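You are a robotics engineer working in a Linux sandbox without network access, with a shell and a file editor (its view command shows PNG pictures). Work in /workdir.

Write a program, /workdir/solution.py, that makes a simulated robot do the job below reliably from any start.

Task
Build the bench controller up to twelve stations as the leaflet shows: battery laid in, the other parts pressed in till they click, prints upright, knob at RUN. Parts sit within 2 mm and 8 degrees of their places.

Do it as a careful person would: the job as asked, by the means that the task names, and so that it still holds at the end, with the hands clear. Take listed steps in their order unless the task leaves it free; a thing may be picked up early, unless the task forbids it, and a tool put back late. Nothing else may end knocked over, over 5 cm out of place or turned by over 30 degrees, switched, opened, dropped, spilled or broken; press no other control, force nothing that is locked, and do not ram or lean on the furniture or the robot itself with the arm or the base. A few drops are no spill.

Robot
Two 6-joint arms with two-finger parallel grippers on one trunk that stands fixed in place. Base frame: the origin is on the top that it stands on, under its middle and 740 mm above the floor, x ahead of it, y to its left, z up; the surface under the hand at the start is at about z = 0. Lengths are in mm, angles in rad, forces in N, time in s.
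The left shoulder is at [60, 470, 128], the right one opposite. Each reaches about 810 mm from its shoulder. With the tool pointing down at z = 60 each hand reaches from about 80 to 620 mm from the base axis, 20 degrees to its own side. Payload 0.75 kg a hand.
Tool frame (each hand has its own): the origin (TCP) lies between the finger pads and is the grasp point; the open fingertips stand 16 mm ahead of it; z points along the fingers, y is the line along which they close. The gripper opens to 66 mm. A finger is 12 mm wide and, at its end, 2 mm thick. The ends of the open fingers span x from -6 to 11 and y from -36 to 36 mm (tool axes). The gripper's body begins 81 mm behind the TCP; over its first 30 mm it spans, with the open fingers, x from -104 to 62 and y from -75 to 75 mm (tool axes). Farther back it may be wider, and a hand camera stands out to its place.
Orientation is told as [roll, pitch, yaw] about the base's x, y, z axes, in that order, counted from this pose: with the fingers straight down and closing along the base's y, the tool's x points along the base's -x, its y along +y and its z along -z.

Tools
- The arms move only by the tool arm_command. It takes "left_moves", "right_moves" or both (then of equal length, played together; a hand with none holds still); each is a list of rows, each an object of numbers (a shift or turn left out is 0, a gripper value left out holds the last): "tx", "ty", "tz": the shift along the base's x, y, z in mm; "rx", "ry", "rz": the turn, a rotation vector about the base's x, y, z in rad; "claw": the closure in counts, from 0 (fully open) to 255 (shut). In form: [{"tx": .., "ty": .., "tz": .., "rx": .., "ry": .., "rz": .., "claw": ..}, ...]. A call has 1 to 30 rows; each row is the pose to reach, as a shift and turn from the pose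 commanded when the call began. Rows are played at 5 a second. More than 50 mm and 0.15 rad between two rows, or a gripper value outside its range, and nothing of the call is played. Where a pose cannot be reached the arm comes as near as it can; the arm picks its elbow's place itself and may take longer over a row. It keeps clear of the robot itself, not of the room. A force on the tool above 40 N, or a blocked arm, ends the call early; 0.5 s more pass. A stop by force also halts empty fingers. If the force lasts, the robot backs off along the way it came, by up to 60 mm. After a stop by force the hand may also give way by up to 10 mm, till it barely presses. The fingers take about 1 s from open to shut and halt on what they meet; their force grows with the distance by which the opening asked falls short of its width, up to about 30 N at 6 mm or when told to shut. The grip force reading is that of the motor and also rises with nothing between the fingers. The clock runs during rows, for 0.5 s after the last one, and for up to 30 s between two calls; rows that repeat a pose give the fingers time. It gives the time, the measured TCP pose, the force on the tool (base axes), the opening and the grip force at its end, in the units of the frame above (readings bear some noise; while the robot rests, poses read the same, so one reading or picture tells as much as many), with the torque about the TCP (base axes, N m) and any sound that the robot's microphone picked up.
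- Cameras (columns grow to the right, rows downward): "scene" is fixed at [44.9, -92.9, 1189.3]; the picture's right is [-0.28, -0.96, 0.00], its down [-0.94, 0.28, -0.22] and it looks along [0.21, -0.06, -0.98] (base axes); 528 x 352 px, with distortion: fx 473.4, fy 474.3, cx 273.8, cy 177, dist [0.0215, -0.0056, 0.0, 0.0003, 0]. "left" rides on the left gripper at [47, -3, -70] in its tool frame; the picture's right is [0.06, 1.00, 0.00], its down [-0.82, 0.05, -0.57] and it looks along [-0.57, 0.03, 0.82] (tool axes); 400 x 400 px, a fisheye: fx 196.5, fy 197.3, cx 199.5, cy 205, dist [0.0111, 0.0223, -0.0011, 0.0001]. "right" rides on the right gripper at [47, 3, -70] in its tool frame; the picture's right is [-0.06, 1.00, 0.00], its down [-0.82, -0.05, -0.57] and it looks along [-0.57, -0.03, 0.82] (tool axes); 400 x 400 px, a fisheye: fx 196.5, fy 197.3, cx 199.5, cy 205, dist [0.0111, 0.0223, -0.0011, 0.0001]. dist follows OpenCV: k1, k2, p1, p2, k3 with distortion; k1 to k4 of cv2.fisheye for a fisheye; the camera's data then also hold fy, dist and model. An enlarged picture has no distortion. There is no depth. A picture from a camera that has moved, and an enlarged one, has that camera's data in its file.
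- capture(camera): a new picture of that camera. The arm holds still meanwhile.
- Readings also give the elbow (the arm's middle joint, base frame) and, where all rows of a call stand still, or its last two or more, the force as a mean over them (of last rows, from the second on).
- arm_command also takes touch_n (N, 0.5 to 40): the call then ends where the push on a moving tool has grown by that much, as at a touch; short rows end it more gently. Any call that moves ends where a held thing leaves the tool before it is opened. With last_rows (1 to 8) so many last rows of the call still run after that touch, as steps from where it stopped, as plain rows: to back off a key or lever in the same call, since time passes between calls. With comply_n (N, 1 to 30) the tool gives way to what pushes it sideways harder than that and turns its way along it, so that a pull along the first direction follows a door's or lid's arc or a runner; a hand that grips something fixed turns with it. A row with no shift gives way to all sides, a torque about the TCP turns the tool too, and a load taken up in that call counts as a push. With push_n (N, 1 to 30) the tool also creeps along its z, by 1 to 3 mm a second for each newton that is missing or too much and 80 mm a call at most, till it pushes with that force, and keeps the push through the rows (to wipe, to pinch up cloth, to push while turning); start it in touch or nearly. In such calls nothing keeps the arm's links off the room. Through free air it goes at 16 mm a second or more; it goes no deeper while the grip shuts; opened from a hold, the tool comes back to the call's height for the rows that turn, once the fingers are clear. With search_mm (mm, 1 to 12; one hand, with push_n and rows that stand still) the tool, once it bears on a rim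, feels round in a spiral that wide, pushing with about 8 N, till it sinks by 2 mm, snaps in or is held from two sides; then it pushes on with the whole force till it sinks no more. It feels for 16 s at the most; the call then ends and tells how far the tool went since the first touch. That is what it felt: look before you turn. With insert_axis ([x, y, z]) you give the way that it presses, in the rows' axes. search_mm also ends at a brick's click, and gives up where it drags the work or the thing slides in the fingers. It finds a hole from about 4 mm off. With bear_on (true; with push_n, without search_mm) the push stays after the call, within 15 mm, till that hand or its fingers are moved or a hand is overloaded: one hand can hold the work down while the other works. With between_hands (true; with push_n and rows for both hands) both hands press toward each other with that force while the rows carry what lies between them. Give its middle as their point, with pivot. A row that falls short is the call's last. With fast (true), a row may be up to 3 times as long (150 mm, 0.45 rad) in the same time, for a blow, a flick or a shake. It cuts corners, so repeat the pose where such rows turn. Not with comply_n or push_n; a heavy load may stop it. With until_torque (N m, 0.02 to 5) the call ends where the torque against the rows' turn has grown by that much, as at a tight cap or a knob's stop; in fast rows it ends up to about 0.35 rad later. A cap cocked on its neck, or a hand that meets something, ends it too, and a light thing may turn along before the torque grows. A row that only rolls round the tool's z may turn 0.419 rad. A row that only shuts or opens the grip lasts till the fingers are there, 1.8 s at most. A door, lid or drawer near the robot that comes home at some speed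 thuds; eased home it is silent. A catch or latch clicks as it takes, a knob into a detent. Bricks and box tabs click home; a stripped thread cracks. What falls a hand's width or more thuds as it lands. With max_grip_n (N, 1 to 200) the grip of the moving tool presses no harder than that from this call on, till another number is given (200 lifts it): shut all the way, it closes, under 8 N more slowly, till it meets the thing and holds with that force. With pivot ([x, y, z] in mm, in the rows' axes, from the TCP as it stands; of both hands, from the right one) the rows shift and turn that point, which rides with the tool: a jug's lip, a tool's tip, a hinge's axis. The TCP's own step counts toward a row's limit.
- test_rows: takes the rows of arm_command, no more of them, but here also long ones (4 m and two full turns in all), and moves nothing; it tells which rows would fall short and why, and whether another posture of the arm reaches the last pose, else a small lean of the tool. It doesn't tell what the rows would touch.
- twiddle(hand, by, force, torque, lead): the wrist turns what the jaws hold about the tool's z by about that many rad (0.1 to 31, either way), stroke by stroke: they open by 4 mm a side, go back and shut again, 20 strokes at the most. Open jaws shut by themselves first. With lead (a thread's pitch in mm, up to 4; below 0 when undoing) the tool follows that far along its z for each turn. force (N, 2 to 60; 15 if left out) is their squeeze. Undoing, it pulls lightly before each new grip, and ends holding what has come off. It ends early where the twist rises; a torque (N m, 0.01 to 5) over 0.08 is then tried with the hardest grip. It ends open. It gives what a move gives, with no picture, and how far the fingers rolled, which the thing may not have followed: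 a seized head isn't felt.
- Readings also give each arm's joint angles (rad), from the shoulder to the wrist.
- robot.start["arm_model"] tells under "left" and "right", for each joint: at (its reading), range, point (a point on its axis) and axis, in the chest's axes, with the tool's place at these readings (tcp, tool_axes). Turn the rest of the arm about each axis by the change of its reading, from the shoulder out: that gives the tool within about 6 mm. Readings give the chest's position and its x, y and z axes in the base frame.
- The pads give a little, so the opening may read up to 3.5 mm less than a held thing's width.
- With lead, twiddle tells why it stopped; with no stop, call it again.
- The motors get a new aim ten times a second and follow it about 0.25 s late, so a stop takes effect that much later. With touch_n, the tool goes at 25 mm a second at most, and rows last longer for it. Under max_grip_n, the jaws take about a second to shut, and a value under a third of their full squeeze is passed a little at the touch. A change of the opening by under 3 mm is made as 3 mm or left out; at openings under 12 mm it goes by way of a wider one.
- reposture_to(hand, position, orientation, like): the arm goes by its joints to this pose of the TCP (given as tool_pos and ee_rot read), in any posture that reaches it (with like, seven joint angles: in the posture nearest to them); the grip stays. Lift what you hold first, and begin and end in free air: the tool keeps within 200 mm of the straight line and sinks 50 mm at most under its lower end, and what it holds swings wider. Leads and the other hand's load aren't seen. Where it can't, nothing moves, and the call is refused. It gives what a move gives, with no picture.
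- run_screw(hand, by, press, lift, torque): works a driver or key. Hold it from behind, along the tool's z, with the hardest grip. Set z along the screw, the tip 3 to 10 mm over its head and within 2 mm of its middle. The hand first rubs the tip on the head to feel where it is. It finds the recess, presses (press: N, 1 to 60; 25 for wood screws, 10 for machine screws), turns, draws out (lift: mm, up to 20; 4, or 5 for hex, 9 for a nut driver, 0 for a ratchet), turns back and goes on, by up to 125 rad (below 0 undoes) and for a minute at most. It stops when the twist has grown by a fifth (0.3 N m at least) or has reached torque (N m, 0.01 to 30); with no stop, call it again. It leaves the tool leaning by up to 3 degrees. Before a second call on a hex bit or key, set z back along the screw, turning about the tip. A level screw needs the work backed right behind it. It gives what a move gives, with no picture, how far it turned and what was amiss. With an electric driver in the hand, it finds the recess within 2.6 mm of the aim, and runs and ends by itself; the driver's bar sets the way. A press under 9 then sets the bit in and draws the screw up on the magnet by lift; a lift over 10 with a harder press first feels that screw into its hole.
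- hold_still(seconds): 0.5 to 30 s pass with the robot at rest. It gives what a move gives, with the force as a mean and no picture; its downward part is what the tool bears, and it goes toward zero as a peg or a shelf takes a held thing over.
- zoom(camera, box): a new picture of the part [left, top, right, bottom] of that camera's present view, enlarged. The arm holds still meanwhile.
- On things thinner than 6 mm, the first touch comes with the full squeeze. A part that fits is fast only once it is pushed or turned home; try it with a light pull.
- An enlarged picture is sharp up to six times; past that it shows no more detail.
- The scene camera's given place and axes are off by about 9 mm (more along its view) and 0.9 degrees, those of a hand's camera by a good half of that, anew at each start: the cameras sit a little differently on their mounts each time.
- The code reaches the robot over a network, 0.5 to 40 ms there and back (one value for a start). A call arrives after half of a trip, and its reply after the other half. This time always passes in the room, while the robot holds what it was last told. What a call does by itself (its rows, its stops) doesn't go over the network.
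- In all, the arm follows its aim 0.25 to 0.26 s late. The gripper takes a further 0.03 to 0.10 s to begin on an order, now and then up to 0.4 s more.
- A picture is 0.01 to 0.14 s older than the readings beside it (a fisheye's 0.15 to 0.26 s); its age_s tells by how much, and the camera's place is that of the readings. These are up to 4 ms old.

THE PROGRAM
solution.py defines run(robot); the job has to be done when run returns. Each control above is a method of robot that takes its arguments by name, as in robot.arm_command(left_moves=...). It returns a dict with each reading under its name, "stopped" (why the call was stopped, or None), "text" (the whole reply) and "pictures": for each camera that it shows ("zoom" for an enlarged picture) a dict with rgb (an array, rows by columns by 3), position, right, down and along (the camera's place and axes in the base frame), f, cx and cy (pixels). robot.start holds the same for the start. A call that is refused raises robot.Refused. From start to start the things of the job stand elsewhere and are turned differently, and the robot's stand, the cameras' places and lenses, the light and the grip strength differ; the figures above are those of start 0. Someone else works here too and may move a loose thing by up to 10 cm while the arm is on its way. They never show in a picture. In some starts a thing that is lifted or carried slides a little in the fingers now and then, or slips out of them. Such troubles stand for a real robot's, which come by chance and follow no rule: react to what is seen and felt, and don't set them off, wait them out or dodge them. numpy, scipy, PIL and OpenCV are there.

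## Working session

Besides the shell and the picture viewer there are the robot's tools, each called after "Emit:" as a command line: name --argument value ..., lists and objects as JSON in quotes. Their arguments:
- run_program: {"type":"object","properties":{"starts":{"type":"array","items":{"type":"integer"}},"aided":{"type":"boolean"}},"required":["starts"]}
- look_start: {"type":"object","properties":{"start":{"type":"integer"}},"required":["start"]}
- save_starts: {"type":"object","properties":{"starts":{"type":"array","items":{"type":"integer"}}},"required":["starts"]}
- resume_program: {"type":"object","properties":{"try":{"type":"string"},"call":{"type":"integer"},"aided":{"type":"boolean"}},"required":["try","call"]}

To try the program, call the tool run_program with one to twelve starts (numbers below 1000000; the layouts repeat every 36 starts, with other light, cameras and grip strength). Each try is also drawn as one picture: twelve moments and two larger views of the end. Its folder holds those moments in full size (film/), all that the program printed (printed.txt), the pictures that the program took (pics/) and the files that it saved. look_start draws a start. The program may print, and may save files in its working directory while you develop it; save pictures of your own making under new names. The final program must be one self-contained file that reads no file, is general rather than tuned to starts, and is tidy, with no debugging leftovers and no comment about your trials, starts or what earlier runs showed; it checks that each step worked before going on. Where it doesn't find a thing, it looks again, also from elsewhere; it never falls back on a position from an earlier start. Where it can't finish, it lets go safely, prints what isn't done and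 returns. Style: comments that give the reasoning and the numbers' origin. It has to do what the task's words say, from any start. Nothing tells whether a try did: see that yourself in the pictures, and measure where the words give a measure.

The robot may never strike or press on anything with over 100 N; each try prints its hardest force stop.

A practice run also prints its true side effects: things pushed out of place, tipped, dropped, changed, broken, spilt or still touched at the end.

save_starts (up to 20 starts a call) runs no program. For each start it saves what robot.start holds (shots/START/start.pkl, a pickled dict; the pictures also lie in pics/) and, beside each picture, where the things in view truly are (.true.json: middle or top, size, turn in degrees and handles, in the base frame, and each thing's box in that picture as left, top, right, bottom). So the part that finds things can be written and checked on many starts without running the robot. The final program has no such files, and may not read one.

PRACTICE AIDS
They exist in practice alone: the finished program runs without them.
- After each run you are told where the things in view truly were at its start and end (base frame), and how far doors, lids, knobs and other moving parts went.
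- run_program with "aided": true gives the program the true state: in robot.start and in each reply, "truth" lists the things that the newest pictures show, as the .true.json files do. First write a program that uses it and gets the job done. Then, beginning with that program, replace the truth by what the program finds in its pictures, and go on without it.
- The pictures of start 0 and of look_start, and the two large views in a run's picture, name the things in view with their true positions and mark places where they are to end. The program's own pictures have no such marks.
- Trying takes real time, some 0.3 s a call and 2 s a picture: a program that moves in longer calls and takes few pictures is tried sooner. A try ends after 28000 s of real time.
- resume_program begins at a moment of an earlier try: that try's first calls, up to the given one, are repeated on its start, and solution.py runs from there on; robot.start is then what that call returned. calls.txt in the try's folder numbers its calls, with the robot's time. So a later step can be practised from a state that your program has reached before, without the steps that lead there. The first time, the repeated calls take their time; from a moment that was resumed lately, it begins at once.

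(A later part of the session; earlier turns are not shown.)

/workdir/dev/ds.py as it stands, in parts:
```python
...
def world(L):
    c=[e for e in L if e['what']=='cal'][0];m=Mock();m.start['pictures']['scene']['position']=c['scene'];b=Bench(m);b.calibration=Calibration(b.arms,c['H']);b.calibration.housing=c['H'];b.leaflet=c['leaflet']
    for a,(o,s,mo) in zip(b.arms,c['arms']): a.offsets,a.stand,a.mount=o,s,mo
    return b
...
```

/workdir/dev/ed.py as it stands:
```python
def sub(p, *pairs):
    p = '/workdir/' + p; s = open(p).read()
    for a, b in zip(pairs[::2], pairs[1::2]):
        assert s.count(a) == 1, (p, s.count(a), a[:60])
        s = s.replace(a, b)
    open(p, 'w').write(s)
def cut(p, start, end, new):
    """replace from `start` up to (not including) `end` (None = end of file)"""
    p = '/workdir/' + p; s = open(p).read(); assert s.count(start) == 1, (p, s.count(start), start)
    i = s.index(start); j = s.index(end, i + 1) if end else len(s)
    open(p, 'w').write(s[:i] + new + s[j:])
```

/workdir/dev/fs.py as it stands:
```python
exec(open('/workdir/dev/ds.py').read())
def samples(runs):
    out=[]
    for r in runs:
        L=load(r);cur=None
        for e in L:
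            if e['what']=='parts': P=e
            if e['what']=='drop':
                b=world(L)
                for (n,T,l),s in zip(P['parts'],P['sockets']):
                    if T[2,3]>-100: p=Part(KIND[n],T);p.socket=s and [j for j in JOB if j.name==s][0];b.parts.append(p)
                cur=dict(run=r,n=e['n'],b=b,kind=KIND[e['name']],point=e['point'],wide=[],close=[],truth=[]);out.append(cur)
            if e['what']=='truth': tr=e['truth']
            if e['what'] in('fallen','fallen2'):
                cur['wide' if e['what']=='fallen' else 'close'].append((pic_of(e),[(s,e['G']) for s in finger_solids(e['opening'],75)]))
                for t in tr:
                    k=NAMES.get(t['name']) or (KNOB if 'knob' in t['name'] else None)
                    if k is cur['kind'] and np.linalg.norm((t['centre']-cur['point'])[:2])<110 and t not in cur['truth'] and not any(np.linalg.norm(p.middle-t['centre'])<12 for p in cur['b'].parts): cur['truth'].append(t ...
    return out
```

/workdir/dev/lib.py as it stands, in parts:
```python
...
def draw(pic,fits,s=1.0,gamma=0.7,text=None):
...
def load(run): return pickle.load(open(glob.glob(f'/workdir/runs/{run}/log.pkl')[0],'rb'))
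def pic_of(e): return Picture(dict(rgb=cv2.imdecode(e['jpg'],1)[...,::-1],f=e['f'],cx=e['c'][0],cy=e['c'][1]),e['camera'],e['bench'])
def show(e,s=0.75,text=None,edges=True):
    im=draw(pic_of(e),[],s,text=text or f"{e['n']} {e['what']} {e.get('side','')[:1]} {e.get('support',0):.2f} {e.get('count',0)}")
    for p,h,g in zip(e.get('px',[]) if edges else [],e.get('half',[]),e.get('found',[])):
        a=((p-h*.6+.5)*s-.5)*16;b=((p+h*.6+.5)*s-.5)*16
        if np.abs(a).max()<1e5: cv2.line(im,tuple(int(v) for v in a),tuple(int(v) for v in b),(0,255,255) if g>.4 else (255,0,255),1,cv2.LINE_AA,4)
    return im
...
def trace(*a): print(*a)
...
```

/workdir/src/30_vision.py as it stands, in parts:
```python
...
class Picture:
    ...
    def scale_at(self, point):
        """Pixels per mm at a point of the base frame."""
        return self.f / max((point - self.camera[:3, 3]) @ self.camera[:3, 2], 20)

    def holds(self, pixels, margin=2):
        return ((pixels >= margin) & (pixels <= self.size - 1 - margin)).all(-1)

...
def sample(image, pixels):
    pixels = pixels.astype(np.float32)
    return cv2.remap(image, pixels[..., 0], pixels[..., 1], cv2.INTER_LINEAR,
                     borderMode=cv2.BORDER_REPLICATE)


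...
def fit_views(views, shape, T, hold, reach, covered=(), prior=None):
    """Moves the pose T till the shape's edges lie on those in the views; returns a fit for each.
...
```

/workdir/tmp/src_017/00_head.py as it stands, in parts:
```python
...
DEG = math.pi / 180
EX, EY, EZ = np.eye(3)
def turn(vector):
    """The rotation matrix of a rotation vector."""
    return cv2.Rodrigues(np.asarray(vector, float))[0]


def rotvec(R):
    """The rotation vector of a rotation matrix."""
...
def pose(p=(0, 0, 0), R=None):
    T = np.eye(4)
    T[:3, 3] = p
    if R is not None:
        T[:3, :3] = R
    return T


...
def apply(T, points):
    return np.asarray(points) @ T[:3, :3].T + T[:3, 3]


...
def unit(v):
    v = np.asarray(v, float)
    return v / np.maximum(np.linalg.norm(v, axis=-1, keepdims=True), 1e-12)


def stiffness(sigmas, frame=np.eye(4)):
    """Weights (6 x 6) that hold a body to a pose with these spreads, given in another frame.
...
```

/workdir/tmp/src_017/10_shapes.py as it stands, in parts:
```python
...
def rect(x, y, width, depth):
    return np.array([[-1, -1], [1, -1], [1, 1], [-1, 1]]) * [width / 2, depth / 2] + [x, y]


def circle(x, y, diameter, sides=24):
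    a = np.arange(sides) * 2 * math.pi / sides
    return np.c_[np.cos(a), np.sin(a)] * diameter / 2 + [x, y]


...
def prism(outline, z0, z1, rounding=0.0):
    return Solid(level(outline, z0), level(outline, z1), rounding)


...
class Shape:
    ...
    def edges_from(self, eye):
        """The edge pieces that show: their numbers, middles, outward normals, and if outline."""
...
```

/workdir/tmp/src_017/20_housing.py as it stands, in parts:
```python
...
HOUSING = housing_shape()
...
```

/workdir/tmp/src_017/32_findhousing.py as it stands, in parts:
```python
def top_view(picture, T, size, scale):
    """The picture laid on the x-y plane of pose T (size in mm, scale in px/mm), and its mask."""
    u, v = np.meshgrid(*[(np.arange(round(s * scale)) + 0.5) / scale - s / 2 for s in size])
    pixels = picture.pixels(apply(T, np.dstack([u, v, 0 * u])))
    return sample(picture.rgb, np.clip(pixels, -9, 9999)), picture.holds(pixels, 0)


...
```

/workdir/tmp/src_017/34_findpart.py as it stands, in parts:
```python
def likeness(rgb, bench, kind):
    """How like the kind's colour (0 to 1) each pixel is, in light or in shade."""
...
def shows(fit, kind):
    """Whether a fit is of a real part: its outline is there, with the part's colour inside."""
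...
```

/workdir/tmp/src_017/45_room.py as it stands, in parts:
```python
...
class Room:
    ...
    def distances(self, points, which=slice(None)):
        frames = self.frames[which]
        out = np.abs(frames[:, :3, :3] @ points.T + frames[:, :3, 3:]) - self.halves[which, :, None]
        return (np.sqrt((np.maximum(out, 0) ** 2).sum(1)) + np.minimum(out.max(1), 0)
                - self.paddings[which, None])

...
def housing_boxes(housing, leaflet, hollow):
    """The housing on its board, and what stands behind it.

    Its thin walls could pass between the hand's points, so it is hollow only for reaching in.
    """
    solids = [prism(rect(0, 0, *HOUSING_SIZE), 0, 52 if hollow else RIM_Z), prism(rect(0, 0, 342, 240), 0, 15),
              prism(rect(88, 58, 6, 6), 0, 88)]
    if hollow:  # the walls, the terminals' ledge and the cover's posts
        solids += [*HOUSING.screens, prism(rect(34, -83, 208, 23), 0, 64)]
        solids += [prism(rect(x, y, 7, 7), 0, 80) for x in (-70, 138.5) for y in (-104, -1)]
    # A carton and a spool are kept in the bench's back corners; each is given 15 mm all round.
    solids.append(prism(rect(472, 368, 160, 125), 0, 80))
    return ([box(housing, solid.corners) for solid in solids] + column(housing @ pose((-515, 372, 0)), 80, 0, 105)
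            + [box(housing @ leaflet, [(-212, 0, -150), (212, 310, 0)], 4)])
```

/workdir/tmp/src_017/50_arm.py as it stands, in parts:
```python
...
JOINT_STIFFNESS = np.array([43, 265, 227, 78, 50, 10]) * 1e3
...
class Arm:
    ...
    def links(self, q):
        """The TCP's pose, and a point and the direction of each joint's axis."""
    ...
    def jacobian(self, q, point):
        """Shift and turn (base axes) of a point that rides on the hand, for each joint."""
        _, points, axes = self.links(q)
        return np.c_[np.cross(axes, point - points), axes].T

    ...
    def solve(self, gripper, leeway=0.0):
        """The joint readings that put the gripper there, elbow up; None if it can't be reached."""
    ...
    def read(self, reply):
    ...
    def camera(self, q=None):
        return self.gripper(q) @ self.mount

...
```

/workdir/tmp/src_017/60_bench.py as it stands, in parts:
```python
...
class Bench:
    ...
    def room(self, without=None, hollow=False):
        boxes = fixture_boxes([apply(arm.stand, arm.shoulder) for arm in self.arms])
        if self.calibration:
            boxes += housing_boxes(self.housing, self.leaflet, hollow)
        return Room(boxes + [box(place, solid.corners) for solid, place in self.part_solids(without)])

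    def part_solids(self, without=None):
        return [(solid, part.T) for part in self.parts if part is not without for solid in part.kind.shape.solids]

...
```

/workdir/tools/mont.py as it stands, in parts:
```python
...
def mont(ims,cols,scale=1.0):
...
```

View /workdir/tmp/m.png

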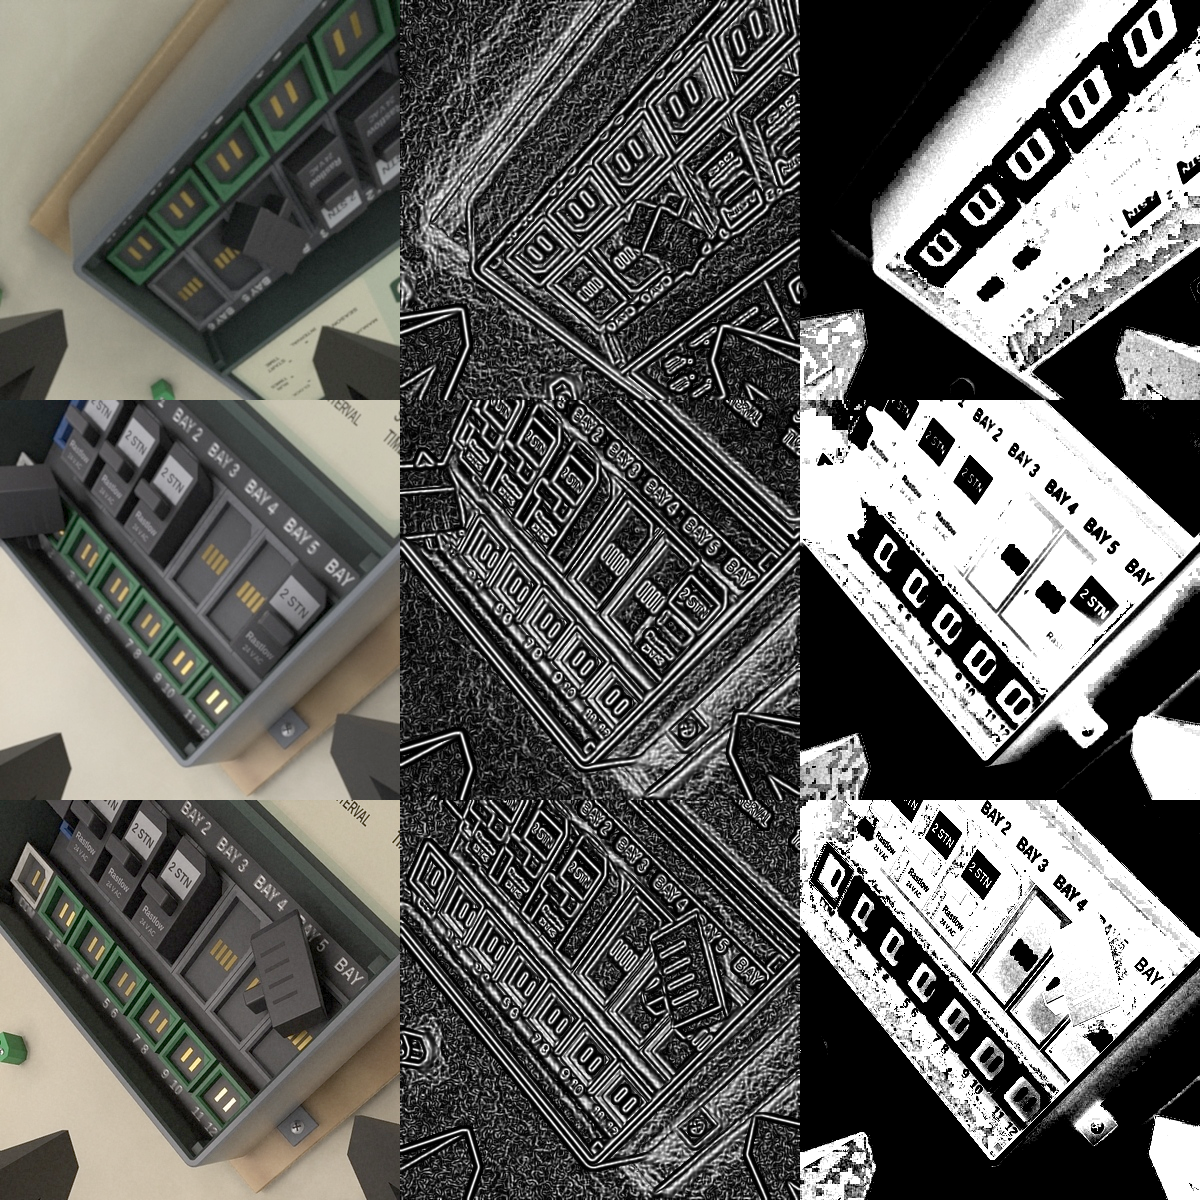

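```bash
cd /workdir && export OMP_NUM_THREADS=1 && cat > tmp/a.py <<'E'
exec(open('/workdir/dev/fs.py').read())
S=samples(['018_start38','018_start41','018_start48']);ims=[]
for i in (0,1,3,4,6,7,14,13):
    s=S[i];b=s['b'];room=b.room(hollow=True);t=time.time()
    zs=np.arange(44,112,1.5);N=150;sc=1.5
    C=[]
    for z in zs:
        D=[];M=[]
        for p,_ in s['wide']:
            v,m=top_view(p,pose((*s['point'][:2],z)),(N,N),sc)
            tone=np.sqrt(v.mean(2)+5);d=cv2.GaussianBlur(tone,(0,0),.8)-cv2.GaussianBlur(tone,(0,0),2.5)
            D.append(m*d/np.sqrt(cv2.GaussianBlur(d*d,(0,0),3)+.04**2));M.append(m)
        D=np.array(D);n=np.maximum(np.sum(M,0),4)
        C.append(cv2.GaussianBlur((D.sum(0)**2-(D*D).sum(0))/(n*(n-1)),(0,0),3)[1::3,1::3])
    C=np.array(C);a=np.arange(75)*2+1-75;u,v=np.meshgrid(a+s['point'][0],a+s['point'][1])
    free=np.array([room.distances(np.c_[u.ravel(),v.ravel(),np.full(u.size,z)]).min(0).reshape(u.shape)>2.5 for z in zs])
    odd=np.where(free,C,0).max(0)-np.where(~free,C,0).max(0)
    sm=cv2.GaussianBlur(odd,(0,0),4);k=np.unravel_index(sm.argmax(),sm.shape);print(i,sm.max().round(3),u[k].round(),v[k].round(),[t_['centre'] for t_ in s['truth']],time.time()-t)
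    R=lambda x:cv2.resize(x,(225,225),interpolation=0)
    h=(cv2.applyColorMap((C.argmax(0)*255/len(zs)).astype('u1'),cv2.COLORMAP_JET)*np.clip(C.max(0)*2.5,0,1)[...,None]).astype('u1')
    tv=top_view(s['wide'][0][0],pose((*s['point'][:2],70)),(N,N),sc)[0]
    ims+=[(255*(tv[...,::-1]/255)**.6).astype('u1'),R(h),R(cv2.cvtColor(np.clip(128+odd*300,0,255).astype('u1'),cv2.COLOR_GRAY2BGR))]
cv2.imwrite('/workdir/tmp/m.png',mont(ims,6))
E
python tmp/a.py
```

```text
0 0.183 253.0 118.0 [[239.0, 124.0, 74.0]] 1.4522829055786133
1 0.361 269.0 28.0 [[266.0, 33.0, 62.0]] 1.268867015838623
3 0.184 260.0 85.0 [[263.0, 81.0, 80.0]] 1.2371761798858643
4 0.386 334.0 -73.0 [[319.0, -72.0, 65.0]] 1.2676868438720703
6 0.475 330.0 103.0 [[329.0, 105.0, 63.0]] 1.2391324043273926
7 0.329 331.0 -63.0 [[328.0, -55.0, 63.0]] 1.2611322402954102
14 0.416 329.0 -60.0 [] 1.2285609245300293
13 0.326 438.0 172.0 [] 1.3964285850524902
```

View /workdir/tmp/m.png

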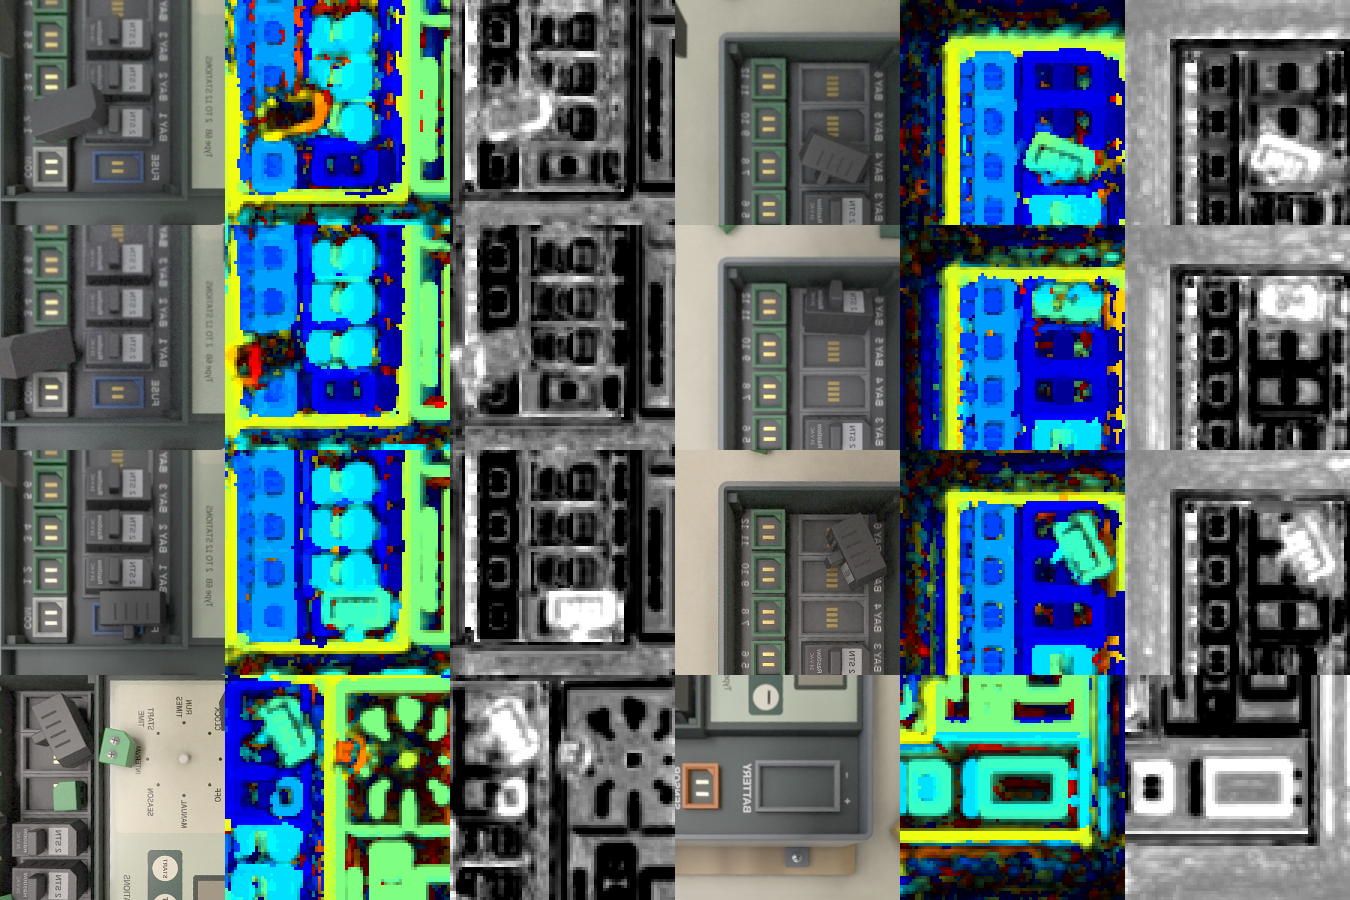

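```bash
cd /workdir && export OMP_NUM_THREADS=1 && python - <<'E'
exec(open('dev/ed.py').read())
sub('src/45_room.py','''    if hollow:  # the walls, the terminals' ledge and the cover's posts
        solids += [*HOUSING.screens, prism(rect(34, -83, 208, 23), 0, 64)]
''','''    if hollow:  # the walls, the terminals' ledge, the sockets on the left deck and the cover's posts
        solids += [*HOUSING.screens, prism(rect(34, -83, 208, 23), 0, 64), prism(rect(34, -98, 208, 9), 0, 60),
                   prism(rect(-110, -3, 32, 194), 0, 73.5)]
''')
E
cat > src/36_tumbled.py <<'E'
def directions(count):
    """Unit vectors spread evenly over the sphere along a golden-angle spiral, from the top down."""
    z, angle = 1 - (2 * np.arange(count) + 1) / count, np.arange(count) * math.pi * (3 - math.sqrt(5))
    return np.c_[np.sqrt(1 - z * z) * np.cos(angle), np.sqrt(1 - z * z) * np.sin(angle), z]


def detail_of(rgb):
    tone = np.sqrt(rgb.mean(2) + 5)
    detail = cv2.GaussianBlur(tone, (0, 0), 0.8) - cv2.GaussianBlur(tone, (0, 0), 2.5)
    return detail / np.sqrt(cv2.GaussianBlur(detail ** 2, (0, 0), 3) + 0.04 ** 2)


def edge_planes(picture, points, blur):
    """How clear an edge the picture shows at each point, and the normal of its plane through the eye."""
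    smooth = cv2.GaussianBlur(picture.rgb, (0, 0), 1)
    gradient = (cv2.Sobel(smooth, -1, 1, 0) + 1j * cv2.Sobel(smooth, -1, 0, 1)) / 8
    doubled = (gradient ** 2).sum(2)  # squaring doubles the angle, so rises and falls add up
    doubled /= ndimage.maximum_filter(np.abs(doubled), 5) + GRAIN  # faint edges count like strong ones, grain not
    pixels = picture.pixels(points)
    doubled = sample(cv2.GaussianBlur(np.dstack([doubled.real, doubled.imag]), (0, 0), blur), pixels) @ [1, 1j]
    across = np.exp(0.5j * np.angle(doubled))
    flat = (pixels - picture.centre) @ [1, 1j] / picture.f
    normals = unit(np.dstack([across.real, across.imag, -(flat / across).real])) @ picture.camera[:3, :3].T
    return np.abs(doubled) * math.hypot(1, blur), normals


GRAIN, BLUR, BASE, COL, SELECT, ODD, CARVE = 2, 0.6, 0.25, 0.15, 0.2, 1, -0.15
class Volume:
    """A grid of points (pitch in mm; z, y, x) around centre, and what some views show there."""

    def __init__(self, views, kind, centre, reach, pitch, room):
        self.views, self.kind, self.pitch = views, kind, pitch
        self.half = np.ceil(np.array(reach) / pitch).astype(int)
        self.cells = np.moveaxis(np.indices(2 * self.half[::-1] + 1)[::-1], 0, -1) - self.half
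        self.points = centre + pitch * self.cells
        self.free = np.reshape([room.distances(layer.reshape(-1, 3)).min(0) for layer in self.points], self.cells.shape[:3])
        agreement, colour = map(np.array, zip(*map(self.compare, self.points[:, self.half[1], self.half[0]])))
        self.odd = (agreement * (self.free > 2.5)).max(0) - (agreement * (self.free <= 2.5)).max(0)
        self.likely = ndimage.gaussian_filter((COL * colour + ODD * self.odd) * (self.free > 1), 0.28 * kind.shape.radius / pitch)

    def compare(self, middle):
        size = (2 * self.half[:2] + 1) * self.pitch
        details, colours, count = [], 0, 0
        for picture, _ in self.views:
            rgb, mask = top_view(picture, pose(middle), size, 3 / self.pitch)
            details.append(detail_of(rgb) * mask)
            mask = mask[1::3, 1::3]
            colours, count = colours + likeness(rgb[1::3, 1::3], picture.bench, self.kind) * mask, count + mask
        count = np.maximum(count, 4)
        products = cv2.GaussianBlur(sum(details) ** 2 - sum(np.square(details)), (0, 0), 3)[1::3, 1::3]
        return products / count / (count - 1), colours / count

    def likeliest(self):
        return self.points.reshape(-1, 3)[self.likely.argmax()]

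    def poses(self, most=40):
        shape, lines, pitch, half = self.kind.shape, directions(140)[:70], self.pitch, self.half
        rim = math.ceil(shape.radius / pitch)
        points, strides = self.points.reshape(len(self.points), -1, 3), np.cumprod([1, *(2 * half[:2] + 1)])
        votes = np.zeros((len(lines), self.free.size), np.float32)
        for picture, _ in self.views:
            strength, normals = edge_planes(picture, points, BLUR * pitch * picture.scale_at(points.mean((0, 1))))
            pixels = picture.pixels(points)
            for vote, line in zip(votes, lines):
                vote += ((strength / (1 + (normals @ line / SELECT) ** 2) - BASE) * picture.holds(pixels)).ravel()
        votes /= len(self.views)
        votes[:, ((self.free < 1) | (ndimage.maximum_filter(self.odd, 3) < CARVE)).ravel()] = -BASE / 2
        allowed = (np.abs(self.cells) <= half - rim).all(3).ravel()
        first, last = np.flatnonzero(allowed)[[0, -1]]
        bonus, poses = np.where(allowed, self.likely.ravel(), -99)[first:last].astype(np.float32), []
        for up in directions(180):
            tipped = turn(unit(np.cross(up, EZ)) * math.acos(up[2]))
            pieces, middles, _, _ = shape.edges_from(shape.middle + 200 * up)
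            for yaw in range(0, 360, 15):
                R = turn(EZ * yaw * DEG) @ tipped
                offsets = np.round((middles - shape.middle) @ R.T / pitch).astype(int) @ strides
                nearest = np.abs(shape.along[pieces] @ R.T @ lines.T).argmax(1)
                score = bonus * BON
                for line, offset in zip(nearest[::2], offsets[::2]):
                    score += votes[line, first + offset:last + offset]
                poses.append((score.max(), pose(points.reshape(-1, 3)[first + score.argmax()], R) @ pose(-shape.middle)))
        return [T for _, T in sorted(poses, key=lambda entry: -entry[0])[:most]]
BON = 30

E
cat > dev/t13.py <<'E'
exec(open('/workdir/dev/fs.py').read())
S=samples(['018_start38','018_start41','018_start48']);ims=[];MOST=40;USE='wide';RE=4
for a in sys.argv[2:]: exec(a)
def work(i):
    s=S[i];t=time.time();b=s['b'];k=s['kind'];room=b.room(hollow=True);r=k.shape.radius
    extra=b.part_solids()+[(x,b.housing) for x in HOUSING.screens];extra=[e for e in extra if e[1][2,3]>30 or e[1] is b.housing]
    views=[(p,f+extra) for p,f in s['wide']]
    V=Volume(views,k,s['point']+EZ*6,(75,75,34),2,room);c=V.likeliest();views=[(p,f+extra) for p,f in s[USE]]
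    P=Volume(views,k,c,(1.45*r,1.45*r,r+22),r/16,room).poses(MOST);t1=time.time()-t
    hold = stiffness([3, 3, 3, 0.15, 0.15, 0.15], pose(-k.shape.middle))
    F=[fit_views(views,k.shape,T,hold,RE*views[0][0].scale_at(s['point'])) for T in P];ev=[sum(map(evidence,f)) for f in F];j=int(np.argmax(ev));f=F[j]
    m=apply(f[0].T,k.shape.middle)
    print(i,k.name[:6],'%.2f'%V.likely.max(),(c-m).round(),'rank',j,'ev %.0f'%(ev[j]),'sup %.2f'%np.mean([g.support for g in f]),'tilt %.0f'%(math.acos(f[0].T[2,2])/DEG),'shows',sum(shows(g,k) for g in f),sorted((round(np.linalg.norm(m-t['centre'])),t['tilt']) for t in s['truth'])[:1],'%.0f+%.0f s'%(t1,time.time()-t-t1),flush=True)
    g=max(f,key=lambda g:g.count);p=g.edges.picture;im=draw(p,g,2,text=None);c=np.clip((p.pixels(m)*2).astype(int),140,660);im=im[c[1]-140:c[1]+140,c[0]-140:c[0]+140].copy();cv2.putText(im,str(i),(3,14),0,.5,(255,255,255));return im
from multiprocessing import Pool
with Pool(2) as p: ims=p.map(work,eval(sys.argv[1]),1)
cv2.imwrite('/workdir/tmp/m.png',mont(ims,5))
E
timeout 570 python dev/t13.py "[0,1,2,3,4,5,6,7,8,10,12,13,15,16,17,19]" COL=0.4 2>&1 | tail -20
```

```text
1 module 0.74 [-1. -3. 16.] rank 1 ev 660 sup 0.62 tilt 108 shows 5 [(5, 107)] 5+2 s
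0 module 0.55 [10. -3. 14.] rank 10 ev 313 sup 0.50 tilt 161 shows 5 [(5, 160)] 5+2 s
2 module 0.68 [ 0. -4.  2.] rank 7 ev 645 sup 0.64 tilt 107 shows 6 [(5, 107)] 4+1 s
3 module 0.53 [-4.  5.  9.] rank 7 ev 308 sup 0.48 tilt 133 shows 5 [(3, 134)] 4+2 s
4 module 0.70 [11.  8.  2.] rank 0 ev 45 sup 0.30 tilt 158 shows 0 [(29, 25)] 5+2 s
5 module 0.75 [18. -4. 16.] rank 39 ev 536 sup 0.50 tilt 2 shows 4 [(4, 0)] 5+2 s
6 module 0.81 [ 4. -2. 13.] rank 1 ev 738 sup 0.66 tilt 90 shows 5 [(2, 90)] 5+2 s
7 module 0.65 [ 3. -5. 11.] rank 11 ev 1017 sup 0.72 tilt 91 shows 6 [(3, 90)] 5+2 s
8 module 0.69 [ -1. -11.  13.] rank 16 ev 847 sup 0.70 tilt 91 shows 6 [(3, 90)] 5+1 s
10 green  0.69 [-0. -6.  1.] rank 2 ev 336 sup 0.70 tilt 78 shows 6 [(3, 77)] 6+2 s
12 green  0.64 [-1. -3.  6.] rank 4 ev 62 sup 0.35 tilt 64 shows 0 [] 6+2 s
13 fuse c 0.33 [5. 4. 5.] rank 7 ev 76 sup 0.46 tilt 79 shows 0 [] 5+2 s
16 batter 0.59 [8. 1. 6.] rank 2 ev 210 sup 0.57 tilt 91 shows 5 [] 5+2 s
15 sensor 0.88 [-4.  5. 17.] rank 11 ev 198 sup 0.55 tilt 90 shows 4 [] 6+2 s
19 knob 0.93 [6. 5. 6.] rank 3 ev 104 sup 0.43 tilt 48 shows 1 [] 5+1 s
17 cap 0.82 [1. 0. 3.] rank 11 ev 301 sup 0.59 tilt 98 shows 4 [] 6+2 s
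```

```bash
cd /workdir && export OMP_NUM_THREADS=1 && for o in "CARVE=-9" "CARVE=-9 BON=10" "CARVE=-9 BASE=0.15" "CARVE=-9 MOST=120" "CARVE=-9 BLUR=1.0" "CARVE=-9 USE='close'" "CARVE=-9 GRAIN=6" "CARVE=-9 SELECT=0.3"; do echo $o: $(python dev/t13.py "[0,1,2,3,4,5,6,7,8,10,12,15,16,17,19]" COL=0.6 $o 2>&1 | sort -n | sed -E 's/^([0-9]+) .*rank ([0-9]+) ev (-?[0-9]+).*/\1:\3(\2)/'); done
```

```text
CARVE=-9: 0:313(6) 1:660(1) 2:645(7) 3:307(13) 4:43(25) 5:103(15) 6:737(2) 7:1019(20) 8:843(6) 10:336(1) 12:114(32) 15:199(4) 16:206(21) 17:301(19) 19:90(21)
CARVE=-9 BON=10: 0:313(24) 1:661(8) 2:645(8) 3:32(13) 4:43(14) 5:531(12) 6:737(3) 7:1017(32) 8:849(2) 10:336(1) 12:192(30) 15:199(3) 16:203(31) 17:301(11) 19:119(23)
CARVE=-9 BASE=0.15: 0:313(11) 1:660(3) 2:645(6) 3:307(22) 4:43(25) 5:103(16) 6:737(3) 7:1014(2) 8:843(7) 10:336(2) 12:132(16) 15:199(11) 16:202(15) 17:301(29) 19:90(16)
CARVE=-9 MOST=120: 0:313(6) 1:660(1) 2:645(7) 3:307(13) 4:547(73) 5:164(49) 6:737(2) 7:1019(20) 8:848(80) 10:339(110) 12:142(102) 15:199(4) 16:206(21) 17:301(19) 19:90(21)
CARVE=-9 BLUR=1.0: 0:-13(25) 1:660(21) 2:644(3) 3:28(15) 4:36(20) 5:104(23) 6:735(15) 7:1015(35) 8:842(13) 10:336(1) 12:139(12) 15:199(9) 16:207(0) 17:300(25) 19:90(14)
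CARVE=-9 USE='close': 0:272(16) 1:590(13) 2:433(22) 3:79(35) 4:16(15) 5:35(15) 6:658(2) 7:749(25) 8:98(6) 10:321(32) 12:18(26) 15:173(29) 16:165(0) 17:293(1) 19:28(33)
CARVE=-9 GRAIN=6: 0:313(13) 1:660(1) 2:645(7) 3:307(17) 4:43(23) 5:127(27) 6:737(2) 7:1019(34) 8:843(13) 10:336(2) 12:114(32) 15:199(4) 16:206(18) 17:301(19) 19:90(32)
CARVE=-9 SELECT=0.3: 0:313(24) 1:660(3) 2:645(8) 3:307(17) 4:43(16) 5:103(17) 6:737(3) 7:1019(28) 8:848(21) 10:336(2) 12:130(25) 15:199(8) 16:203(15) 17:301(25) 19:104(30)
```

```bash
cd /workdir && export OMP_NUM_THREADS=1 && python - <<'E'
exec(open('dev/ed.py').read())
sub('src/36_tumbled.py','''    doubled /= ndimage.maximum_filter(np.abs(doubled), 5) + GRAIN  # faint edges count like strong ones, grain not
''','''    size = np.abs(doubled) + 1e-6
    ridge = np.maximum(size - 1.1 * cv2.GaussianBlur(size, (0, 0), 2), 0)  # soft shadows have none
    doubled *= ridge / size / (size + GRAIN)  # faint edges count like strong ones, but grain doesn't
''','''np.abs(doubled) * math.hypot(1, blur), normals''','''np.minimum(np.abs(doubled) * GAIN * blur, 1), normals''','BON = 30','BON, GAIN = 10, 3.5')
E
for o in "" "CARVE=-9" "BON=3" "BON=25" "BASE=0.15" "BLUR=0.9" "GAIN=6" "GRAIN=0.7" ; do echo $o: $(python dev/t13.py "[0,1,2,3,4,5,6,7,8,10,12,15,16,17,19]" COL=0.6 $o 2>&1 | sort -n | sed -E 's/^([0-9]+) .*rank ([0-9]+) ev (-?[0-9]+).*/\1:\3(\2)/'); done
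```

```text
: 0:313(1) 1:661(3) 2:646(6) 3:307(3) 4:547(4) 5:531(23) 6:737(0) 7:1017(4) 8:849(2) 10:336(2) 12:192(9) 15:199(2) 16:207(1) 17:301(24) 19:119(7)
CARVE=-9: 0:313(1) 1:661(3) 2:646(6) 3:307(12) 4:547(4) 5:531(22) 6:737(0) 7:1017(4) 8:849(2) 10:336(2) 12:192(20) 15:199(5) 16:207(1) 17:301(25) 19:119(13)
BON=3: 0:313(1) 1:661(3) 2:646(6) 3:307(13) 4:547(6) 5:531(16) 6:737(0) 7:1017(3) 8:849(1) 10:336(2) 12:192(4) 15:199(2) 16:207(1) 17:301(3) 19:120(8)
BON=25: 0:313(1) 1:660(0) 2:646(7) 3:309(0) 4:547(4) 5:536(36) 6:737(0) 7:1017(4) 8:848(10) 10:336(3) 12:142(13) 15:199(3) 16:203(5) 17:301(20) 19:119(33)
BASE=0.15: 0:323(25) 1:661(2) 2:646(7) 3:307(3) 4:547(1) 5:106(38) 6:737(0) 7:1017(8) 8:849(7) 10:336(4) 12:121(18) 15:199(4) 16:207(0) 17:301(11) 19:119(11)
BLUR=0.9: 0:323(23) 1:661(2) 2:644(3) 3:307(16) 4:547(1) 5:130(16) 6:737(0) 7:1017(4) 8:844(6) 10:336(2) 12:142(4) 15:199(4) 16:204(0) 17:301(12) 19:119(19)
GAIN=6: 0:323(15) 1:661(2) 2:644(3) 3:313(2) 4:547(0) 5:130(15) 6:737(0) 7:1017(6) 8:844(2) 10:336(2) 12:122(11) 15:199(5) 16:207(1) 17:301(23) 19:119(17)
GRAIN=0.7: 0:313(1) 1:661(3) 2:646(6) 3:307(2) 4:547(3) 5:531(23) 6:737(0) 7:1017(4) 8:849(2) 10:336(2) 12:192(10) 15:199(2) 16:207(1) 17:301(24) 19:119(7)
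```

```bash
cd /workdir && export OMP_NUM_THREADS=1 && for o in "BON=0 CARVE=-9" "BON=0 CARVE=-9 BASE=0.35" "BON=0 CARVE=-9 BLUR=0.45"; do echo $o: $(python dev/t13.py "[0,1,2,3,4,5,6,7,8,10,12,15,16,17]" COL=0.6 $o 2>&1 | sort -n | sed -E 's/^([0-9]+) .*rank ([0-9]+) ev (-?[0-9]+).*/\1:\3(\2)/'); done; grep -c "pop" runs/01[567]*/trace.txt | grep -v ":0"; cat > dev/pr.py <<'E'
import glob,sys,re
for r in sys.argv[1:]:
  for f in sorted(glob.glob(f'/workdir/runs/{r}*/trace.txt')):
    blocks=re.split(r'\n(?=[^\n]*CARRY)',open(f).read())
    for b in blocks:
        if b.count(' near ')>1 or 'pop' in b or 'POKED' in b:
            ls=b.split('\n');print(f.split('/')[3],re.sub(r'\s+',' ',re.sub(r'\[.*?\] ->','',ls[0],1))[:90])
            for a in b.split(' near ')[1:]:
                num=lambda s:[float(x) for x in re.findall(r'-?\d+\.\d*',s)]
                n=num(a.split('\n')[0]);P=[num(l.split('press')[1]) for l in a.split('\n') if ' press ' in l]
                print('    near',*n[:2],'| p0',*P[0][:2],'|',' '.join('%.1f/%.0f'%(p[2],p[8]) for p in P),'| end',*P[-1][:2],'rot',*P[-1][3:6],'F',*P[-1][6:8],' '.join(re.findall('heard: (\w+)',a)),'STOP' if 'stopped' in a else '')
E
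python dev/pr.py 017 2>/dev/null
```

```text
BON=0 CARVE=-9: 0:313(36) 1:661(11) 2:644(8) 3:78(28) 4:547(17) 5:542(3) 6:737(0) 7:1017(14) 8:849(30) 10:336(3) 12:195(9) 15:199(5) 16:207(2) 17:301(3)
BON=0 CARVE=-9 BASE=0.35: 0:313(0) 1:661(9) 2:644(2) 3:70(31) 4:119(16) 5:542(1) 6:737(0) 7:1017(6) 8:843(1) 10:336(1) 12:195(0) 15:199(5) 16:207(3) 17:301(1)
BON=0 CARVE=-9 BLUR=0.45: 0:313(1) 1:661(7) 2:644(1) 3:85(20) 4:547(28) 5:542(1) 6:737(0) 7:1017(8) 8:849(11) 10:336(3) 12:195(0) 15:199(6) 16:207(4) 17:301(0)
runs/016_start0/trace.txt:3
017_start11  988 1224.9 CARRY sensor link left w 16 [359.5 -38.5 68. ] tilts [13, 13] lead 65
    near 0.4 0.2 | p0 1.1 0.2 | 4.0/3 3.8/3 4.0/5 4.1/13 4.1/18 4.0/28 3.9/27 3.8/33 | end 0.3 0.6 rot -0.8 -0.7 -0.2 F 12.0 -20.9  
    near -0.7 0.3 | p0 0.3 -1.4 | 0.4/10 0.4/15 0.3/16 -0.5/19 | end -0.2 -0.9 rot -0.5 -0.3 -0.5 F 2.3 -5.7 snap 
017_start16  675 848.4 CARRY terminal 4 right w 16 [ 278. -208.1 58. ] tilts [0, 0] lead 40
    near -0.4 -0.4 | p0 0.2 0.8 | 4.0/10 4.0/19 3.2/20 2.7/26 2.4/30 2.3/40 | end -0.3 -0.7 rot 0.4 0.0 0.3 F -2.1 -1.1  
    near 0.5 0.5 | p0 0.7 0.4 | 3.3/13 3.2/19 3.3/24 3.2/35 | end 0.6 0.3 rot 0.2 -0.2 0.1 F 0.1 -1.5  
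    near -0.6 0.3 | p0 0.0 -0.0 | 2.9/14 2.7/14 2.6/23 2.4/27 2.4/37 | end -0.1 -0.5 rot 0.2 0.1 0.2 F -2.4 -4.1  
017_start16  789 963.3 CARRY terminal 6 right w 16 [ 278.7 -268.1 58. ] tilts [0, 0] lead 58
    near 0.4 -0.4 | p0 -0.0 -0.1 | 2.7/12 2.7/18 2.5/25 2.5/38 | end -0.0 -0.2 rot 0.5 -0.1 -0.1 F -0.9 -2.3  
    near -0.5 0.3 | p0 -0.5 -0.3 | 2.5/14 2.5/18 -1.6/15 | end -0.2 -0.9 rot -0.3 -0.1 0.1 F 2.0 0.6 snap 
017_start16  883 1074.7 CARRY common terminal right w 16 [276.6 -88.1 58. ] tilts [0, 0] lead 42
    near 0.0 -0.2 | p0 -0.6 -0.7 | 3.3/2 3.2/6 3.2/13 3.1/19 3.1/23 3.2/29 3.2/32 | end -0.5 -0.4 rot 0.9 -0.2 0.0 F 4.5 6.7  
    near -0.6 -0.1 | p0 -0.3 0.7 | 1.5/2 -0.1/8 -1.2/20 | end 0.2 0.6 rot -0.1 0.1 -0.3 F 1.6 2.6 snap 
017_start7  562 746.8 CARRY terminal 3 right w 16 [272.4 118.6 58. ] tilts [26, 26] lead 39
    near -0.0 0.1 | p0 1.3 -0.5 | 5.7/0 4.9/6 5.0/8 | end 0.6 -1.1 rot 0.7 -0.1 0.2 F 6.2 18.9  
    near 0.0 -0.7 | p0 0.8 0.3 | 6.7/3 3.2/11 3.1/13 3.0/20 2.0/23 | end -0.4 -0.4 rot -0.1 0.1 -0.3 F 4.6 15.3 snap 
017_start7  700 907.0 CARRY terminal 5 right w 16 [272.6 58.6 58. ] tilts [13, 13] lead 27
    near 0.6 2.0 | p0 2.2 2.2 | 4.9/11 5.0/14 5.0/18 | end 2.1 2.1 rot 0.8 -0.5 -0.3 F 1.5 -0.4  
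    near 0.3 -0.0 | p0 0.5 0.4 | 5.4/2 2.5/1 1.9/4 0.1/11 0.0/17 0.0/21 -0.8/25 | end -0.2 -0.6 rot 0.3 0.1 0.0 F 7.7 20.0 snap 
017_start7 1091 1382.8 CARRY cover right w 12 [303.1 118.5 80. ] tilts [26, 26] lead 398
    near 0.6 -0.4 | p0 -1.2 0.0 | 6.4/-0 5.5/4 2.2/10 2.2/13 2.2/20 1.9/25 7.8/14 7.9/19 7.8/18 8.0/12 7.9/14 7.8/27 7.9/14 7.9/17 7.8/28 | end -0.6 2.0 rot 1.0 -0.1 -0.0 F 4.0 11.5  STOP
```

```bash
cd /workdir && export OMP_NUM_THREADS=1 && grep -B9 -A3 "heard: pop" runs/016_start0/trace.txt | cut -c1-120; cat > dev/t14.py <<'E'
exec(open('/workdir/dev/ds.py').read())
D=[]
for ri,r in enumerate(['017_start7','017_start16','018_start48','017_start11']):
    L=load(r);b=world(L);prev={}
    for e in L:
        if e['what']=='call' and e['name']=='arm_command':
            s='left' if 'left_moves' in e['kw'] else 'right';A=b.arms[s=='right'];A.read(e['r']);tcp=A.links(A.q)[0]
            W=np.r_[e['r'][s+'_contact_force'],np.array(e['r'][s+'_ft_torque'])*1000];tau=A.jacobian(A.q,tcp[:3,3]).T@W
            rows=e['kw'][s+'_moves'];v=lambda r:np.array([r[k] for k in('tx','ty','tz','rx','ry','rz')])
            J=A.jacobian(A.q,tcp[:3,3])
            if len(rows)>1: d=np.r_[v(rows[-1])[:3]-v(rows[-2])[:3],rotvec(turn(v(rows[-1])[3:])@turn(v(rows[-2])[3:]).T)]
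            else: d=v(rows[-1])
            if s in prev and not e['r']['stopped']: D.append(dict(run=ri,s=s,n=e['n'],q=A.q,tau=tau,last=np.linalg.solve(J,d),tot=np.linalg.solve(J,v(rows[-1])),rows=len(rows),dq=A.q-prev[s][0],dtau=tau-prev[s][1],r=np.linalg.norm((tcp[:3,3]-A.shoulder)[:2]),z=tcp[2,3],w=np.linalg.norm((A.links(A.q)[1][3]-A.shoulder)[:2])))
            prev[s]=(A.q,tau)
pickle.dump(D,open('/workdir/tmp/D.pkl','wb'))
S=[d for d in D if d['rows']==1 and np.abs(d['tot']).max()<.05 and np.abs(d['tot']).max()>0]
Z=[d for d in D if np.abs(d['tot']).max()==0]
print(len(S),'resid sd mrad (aim change by torque vs commanded)',1e3*np.std([d['dq']-d['dtau']/JOINT_STIFFNESS-d['tot'] for d in S],0),'zero rows',1e3*np.std([d['dq']-d['dtau']/JOINT_STIFFNESS for d in Z],0))
ims=[]
for j in (1,2,4):
  for ri in range(3):
    im=np.full((300,400,3),255,'u1')
    for y in range(-40,41,10): cv2.line(im,(0,int(150-y*3.5)),(400,int(150-y*3.5)),(200,200,200) if y else (0,0,0))
    for d in D:
        if d['run']==ri and d['z']>110 or d['run']==ri and 40<d['z']<75:
            if abs(d['dq'][j])>.004: cv2.circle(im,(int(d['w']/1.6),int(150+3500*d['tau'][j]/JOINT_STIFFNESS[j])),2,(0,0,255) if d['last'][j]>0 else (255,0,0),-1 if d['s']=='left' else 1)
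    ims.append(im)
cv2.imwrite('/workdir/tmp/m.png',mont(ims,3))
E
python dev/t14.py
```

```text
 584  746.0 socket 0.84 124 [-0.   0.2 -0.1 -0.1 -0.  -0. ]
 585  747.4 near [-0.1  0.1  8.9  0.   0.1 -0. ]
 586  748.8 press 0 [ 0.1 -0.3  2.3  0.3 -0.1  0.2] [0.2, 0.2, 5.7]
 587  749.5 press 6 [ 0.1 -0.3  2.3  0.3 -0.1  0.2] [0.5, 0.6, 13.3]
 588  750.2 press 12 [ 0.1 -0.4  2.4  0.4 -0.2  0.2] [-1.7, -1.9, 17.8]
 589  750.9 press 18 [ 0.2 -0.5  2.4  0.4 -0.2  0.1] [-1.9, -2.0, 22.7]
 590  751.7 press 24 [ 0.2 -0.5  2.3  0.3 -0.3  0.1] [-2.9, -1.8, 27.0]
 591  752.4    > heard: snap
 591  752.4 press 30 [-0.3 -1.6 -2.4 -0.2 -0.2 -0.1] [0.9, 2.7, 28.5]
 592  753.1    > heard: pop
 596  756.8 DONE terminal 1 snappop 0.79 [-0.3 -0.2  1.1  1.1  1.5  0.1]
 601  762.1 press 0 [ 0.4  0.   1.8 -0.1  0.  -0. ] [0.6, 0.9, 5.9]
 602  762.8 press 6 [ 0.9  0.6  1.4  0.4 -0.2 -0.3] [2.6, 2.3, 14.0]
578 resid sd mrad (aim change by torque vs commanded) [ 9.39  7.49  7.42  3.23 19.57  5.23] zero rows [ 8.22  5.84  6.16  3.94 10.63  5.86]
```

View /workdir/tmp/m.png

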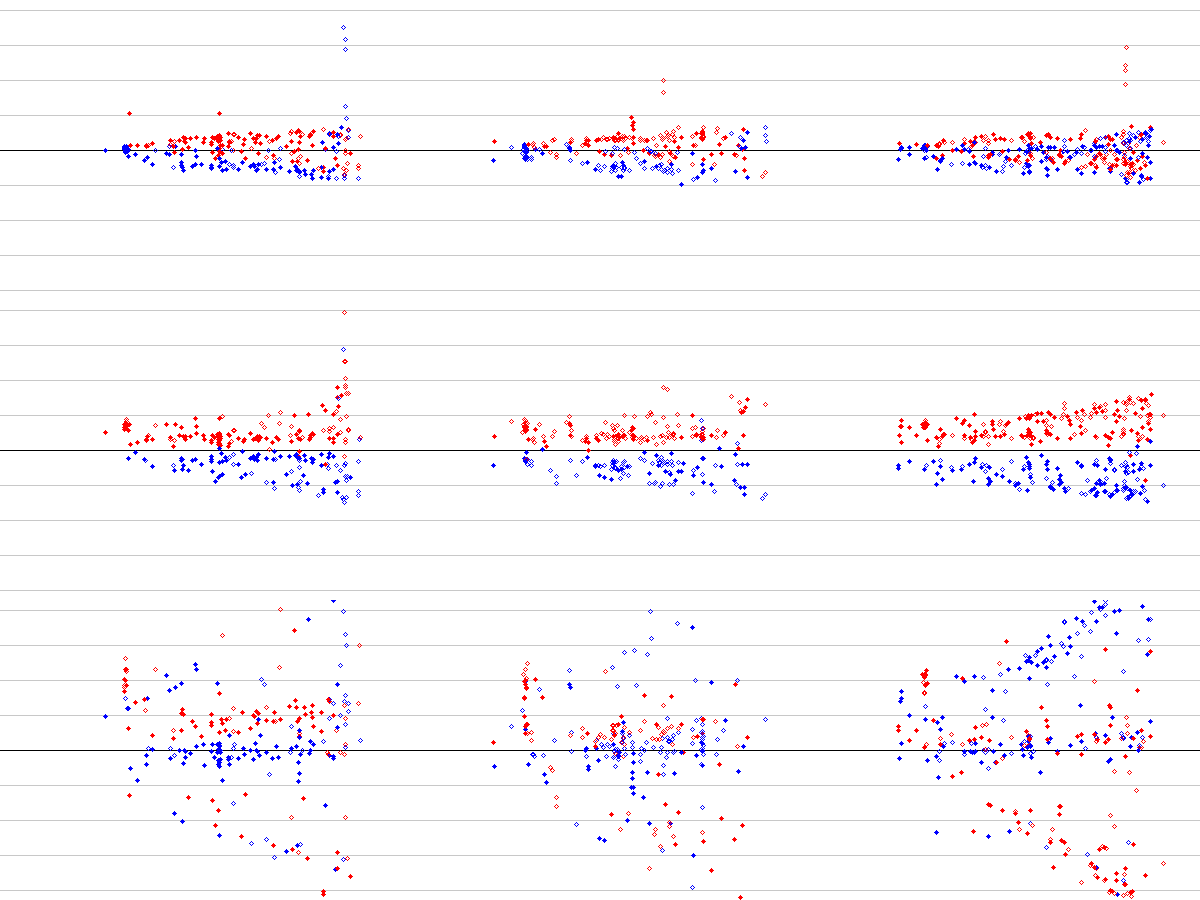

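```bash
cd /workdir && export OMP_NUM_THREADS=1 && cat dev/dims2.py | head -30; python - <<'E'
import pickle,glob
seen=set()
for r in ['017_start7','017_start9','017_start3','016_start2']:
    L=pickle.load(open(f'/workdir/runs/{r}/log.pkl','rb'));last={}
    for e in L:
        if e['what']=='truth':
            for t in e['truth']:
                if 'cover' in t['name'] or 'knob' in t['name'] or 'cap' in t['name']: last[t['name'],t['centre'][2]>50]=t
    for t in last.values(): print(r,t)
E
```

```text
exec(open('dev/lib.py').read())
import inspect
def fitdims(fn,V,keys,steps=(.3,.15,.1)):
    P={n:p.default for n,p in inspect.signature(fn).parameters.items()}
    def score(P,reach,upd=False):
        sh=fn(**P);s=0;F=[]
        for v in V:
            p,T,prior,bl,sig=v;f=fit_edges(p,sh,T,stiffness(sig,pose(R=prior[:3,:3])),reach,bl,prior=prior);F.append(f);s+=evidence(f)
            if upd: v[1]=f.T
        return s/len(V),F
    score(P,8,True);print(score(P,3)[0])
    for st in steps:
        for n in keys:
            c=[(score({**P,n:P[n]+j*st},3)[0],P[n]+j*st) for j in (-2,-1,0,1,2)]
            P[n]=round(max(c)[1],2);score(P,4,True)
    s,F=score(P,3);print('%.2f'%s,np.array([f.support for f in F]),P,'z',np.array([f.T[2,3]-v[2][2,3] for f,v in zip(F,V)]),flush=True)
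    return [draw(v[0],f,.75) for v,f in zip(V,F)]
def vw(run,ns,z):
    out=[];L=load(run);H=None
    for e in L:
        if e['what']=='housing': H=e['T']
        if 'jpg' in e and e['n'] in ns and e['what']!='housing':
            T=H@e['S'] if 'S' in e else e['T'].copy();held=e['what']=='held'
            if e['what'] in('part','pre'): T=pose(T[:3,3]*[1,1,0],turn(EZ*rotvec(T)[2]))
            out.append([pic_of(e),T,T,[(s,e['G']) for s in finger_solids(e['opening'],75)],[3,3,2,.01,.01,.1] if held else [3,3,.15,.003,.003,.1]])
    return out
if __name__=='__main__':
    ims=fitdims(cap_shape,vw('013*144',(96,100,105,135,139,143),0),'d z h1 d2'.split())
    ims+=fitdims(knob_shape,vw('013*108',(80,85,93,118,122,126),0),'d d2 h1 h fx fy top fr ly lw ld'.split(),(.4,.3,.15,.1))
    ims+=fitdims(block_shape,vw('012*',(76,83,86,92),0)+vw('013*108',(77,),0),'sd sh sx sy cut'.split())
```

```bash
cd /workdir && export OMP_NUM_THREADS=1 && cat > tmp/a.py <<'E'
exec(open('/workdir/dev/ds.py').read())
import json
for f in glob.glob('shots/[0-3]/**/*.true.json',recursive=True):
    d=json.load(open(f));d=d if isinstance(d,list) else d.get('things',[])
    for t in d:
        if any(k in t['name'] for k in('cover','knob','cap')): print(t)
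ims=[];V=[]
for r in ['017_start7','017_start9','017_start3','016_start2','017_start11','017_start13']:
    L=load(r)
    E=[e for e in L if e['what']=='check' and e['name']=='cover'][-1:]+[e for e in L if e['what']=='identify' and e['name']=='cover' and e['ok']][-1:]
    for e in E:
        p=pic_of(e);m=apply(e['T'],(0,0,10));sc=p.scale_at(m);s=6/sc;im=show(e,s);c=(p.pixels(m)*s).astype(int);ims.append(cv2.getRectSubPix(im,(260,260),(float(c[0]),float(c[1]))));print(round(sc,1),end=' ')
cv2.imwrite('/workdir/tmp/m.png',mont(ims,6))
E
python tmp/a.py | cut -c1-250
```

```text
{'name': 'red blanking cap', 'centre': [456.0, 235.0, 9.0], 'size': [24.0, 24.0, 17.0], 'yaw': 129.0, 'tilt': 0, 'foot_top_z': [0.0, 17.0]}
{'name': 'red blanking cap', 'centre': [456.0, 235.0, 9.0], 'size': [24.0, 24.0, 17.0], 'yaw': 129.0, 'tilt': 0, 'foot_top_z': [0.0, 17.0]}
{'name': 'red blanking cap', 'centre': [456.0, 235.0, 9.0], 'size': [24.0, 24.0, 17.0], 'yaw': 129.0, 'tilt': 0, 'foot_top_z': [0.0, 17.0], 'box': [187, 185, 198, 197]}
0.8 1.0 0.6 0.9 0.8 1.1 0.7 1.1 0.6 0.8 0.8 1.1 
```

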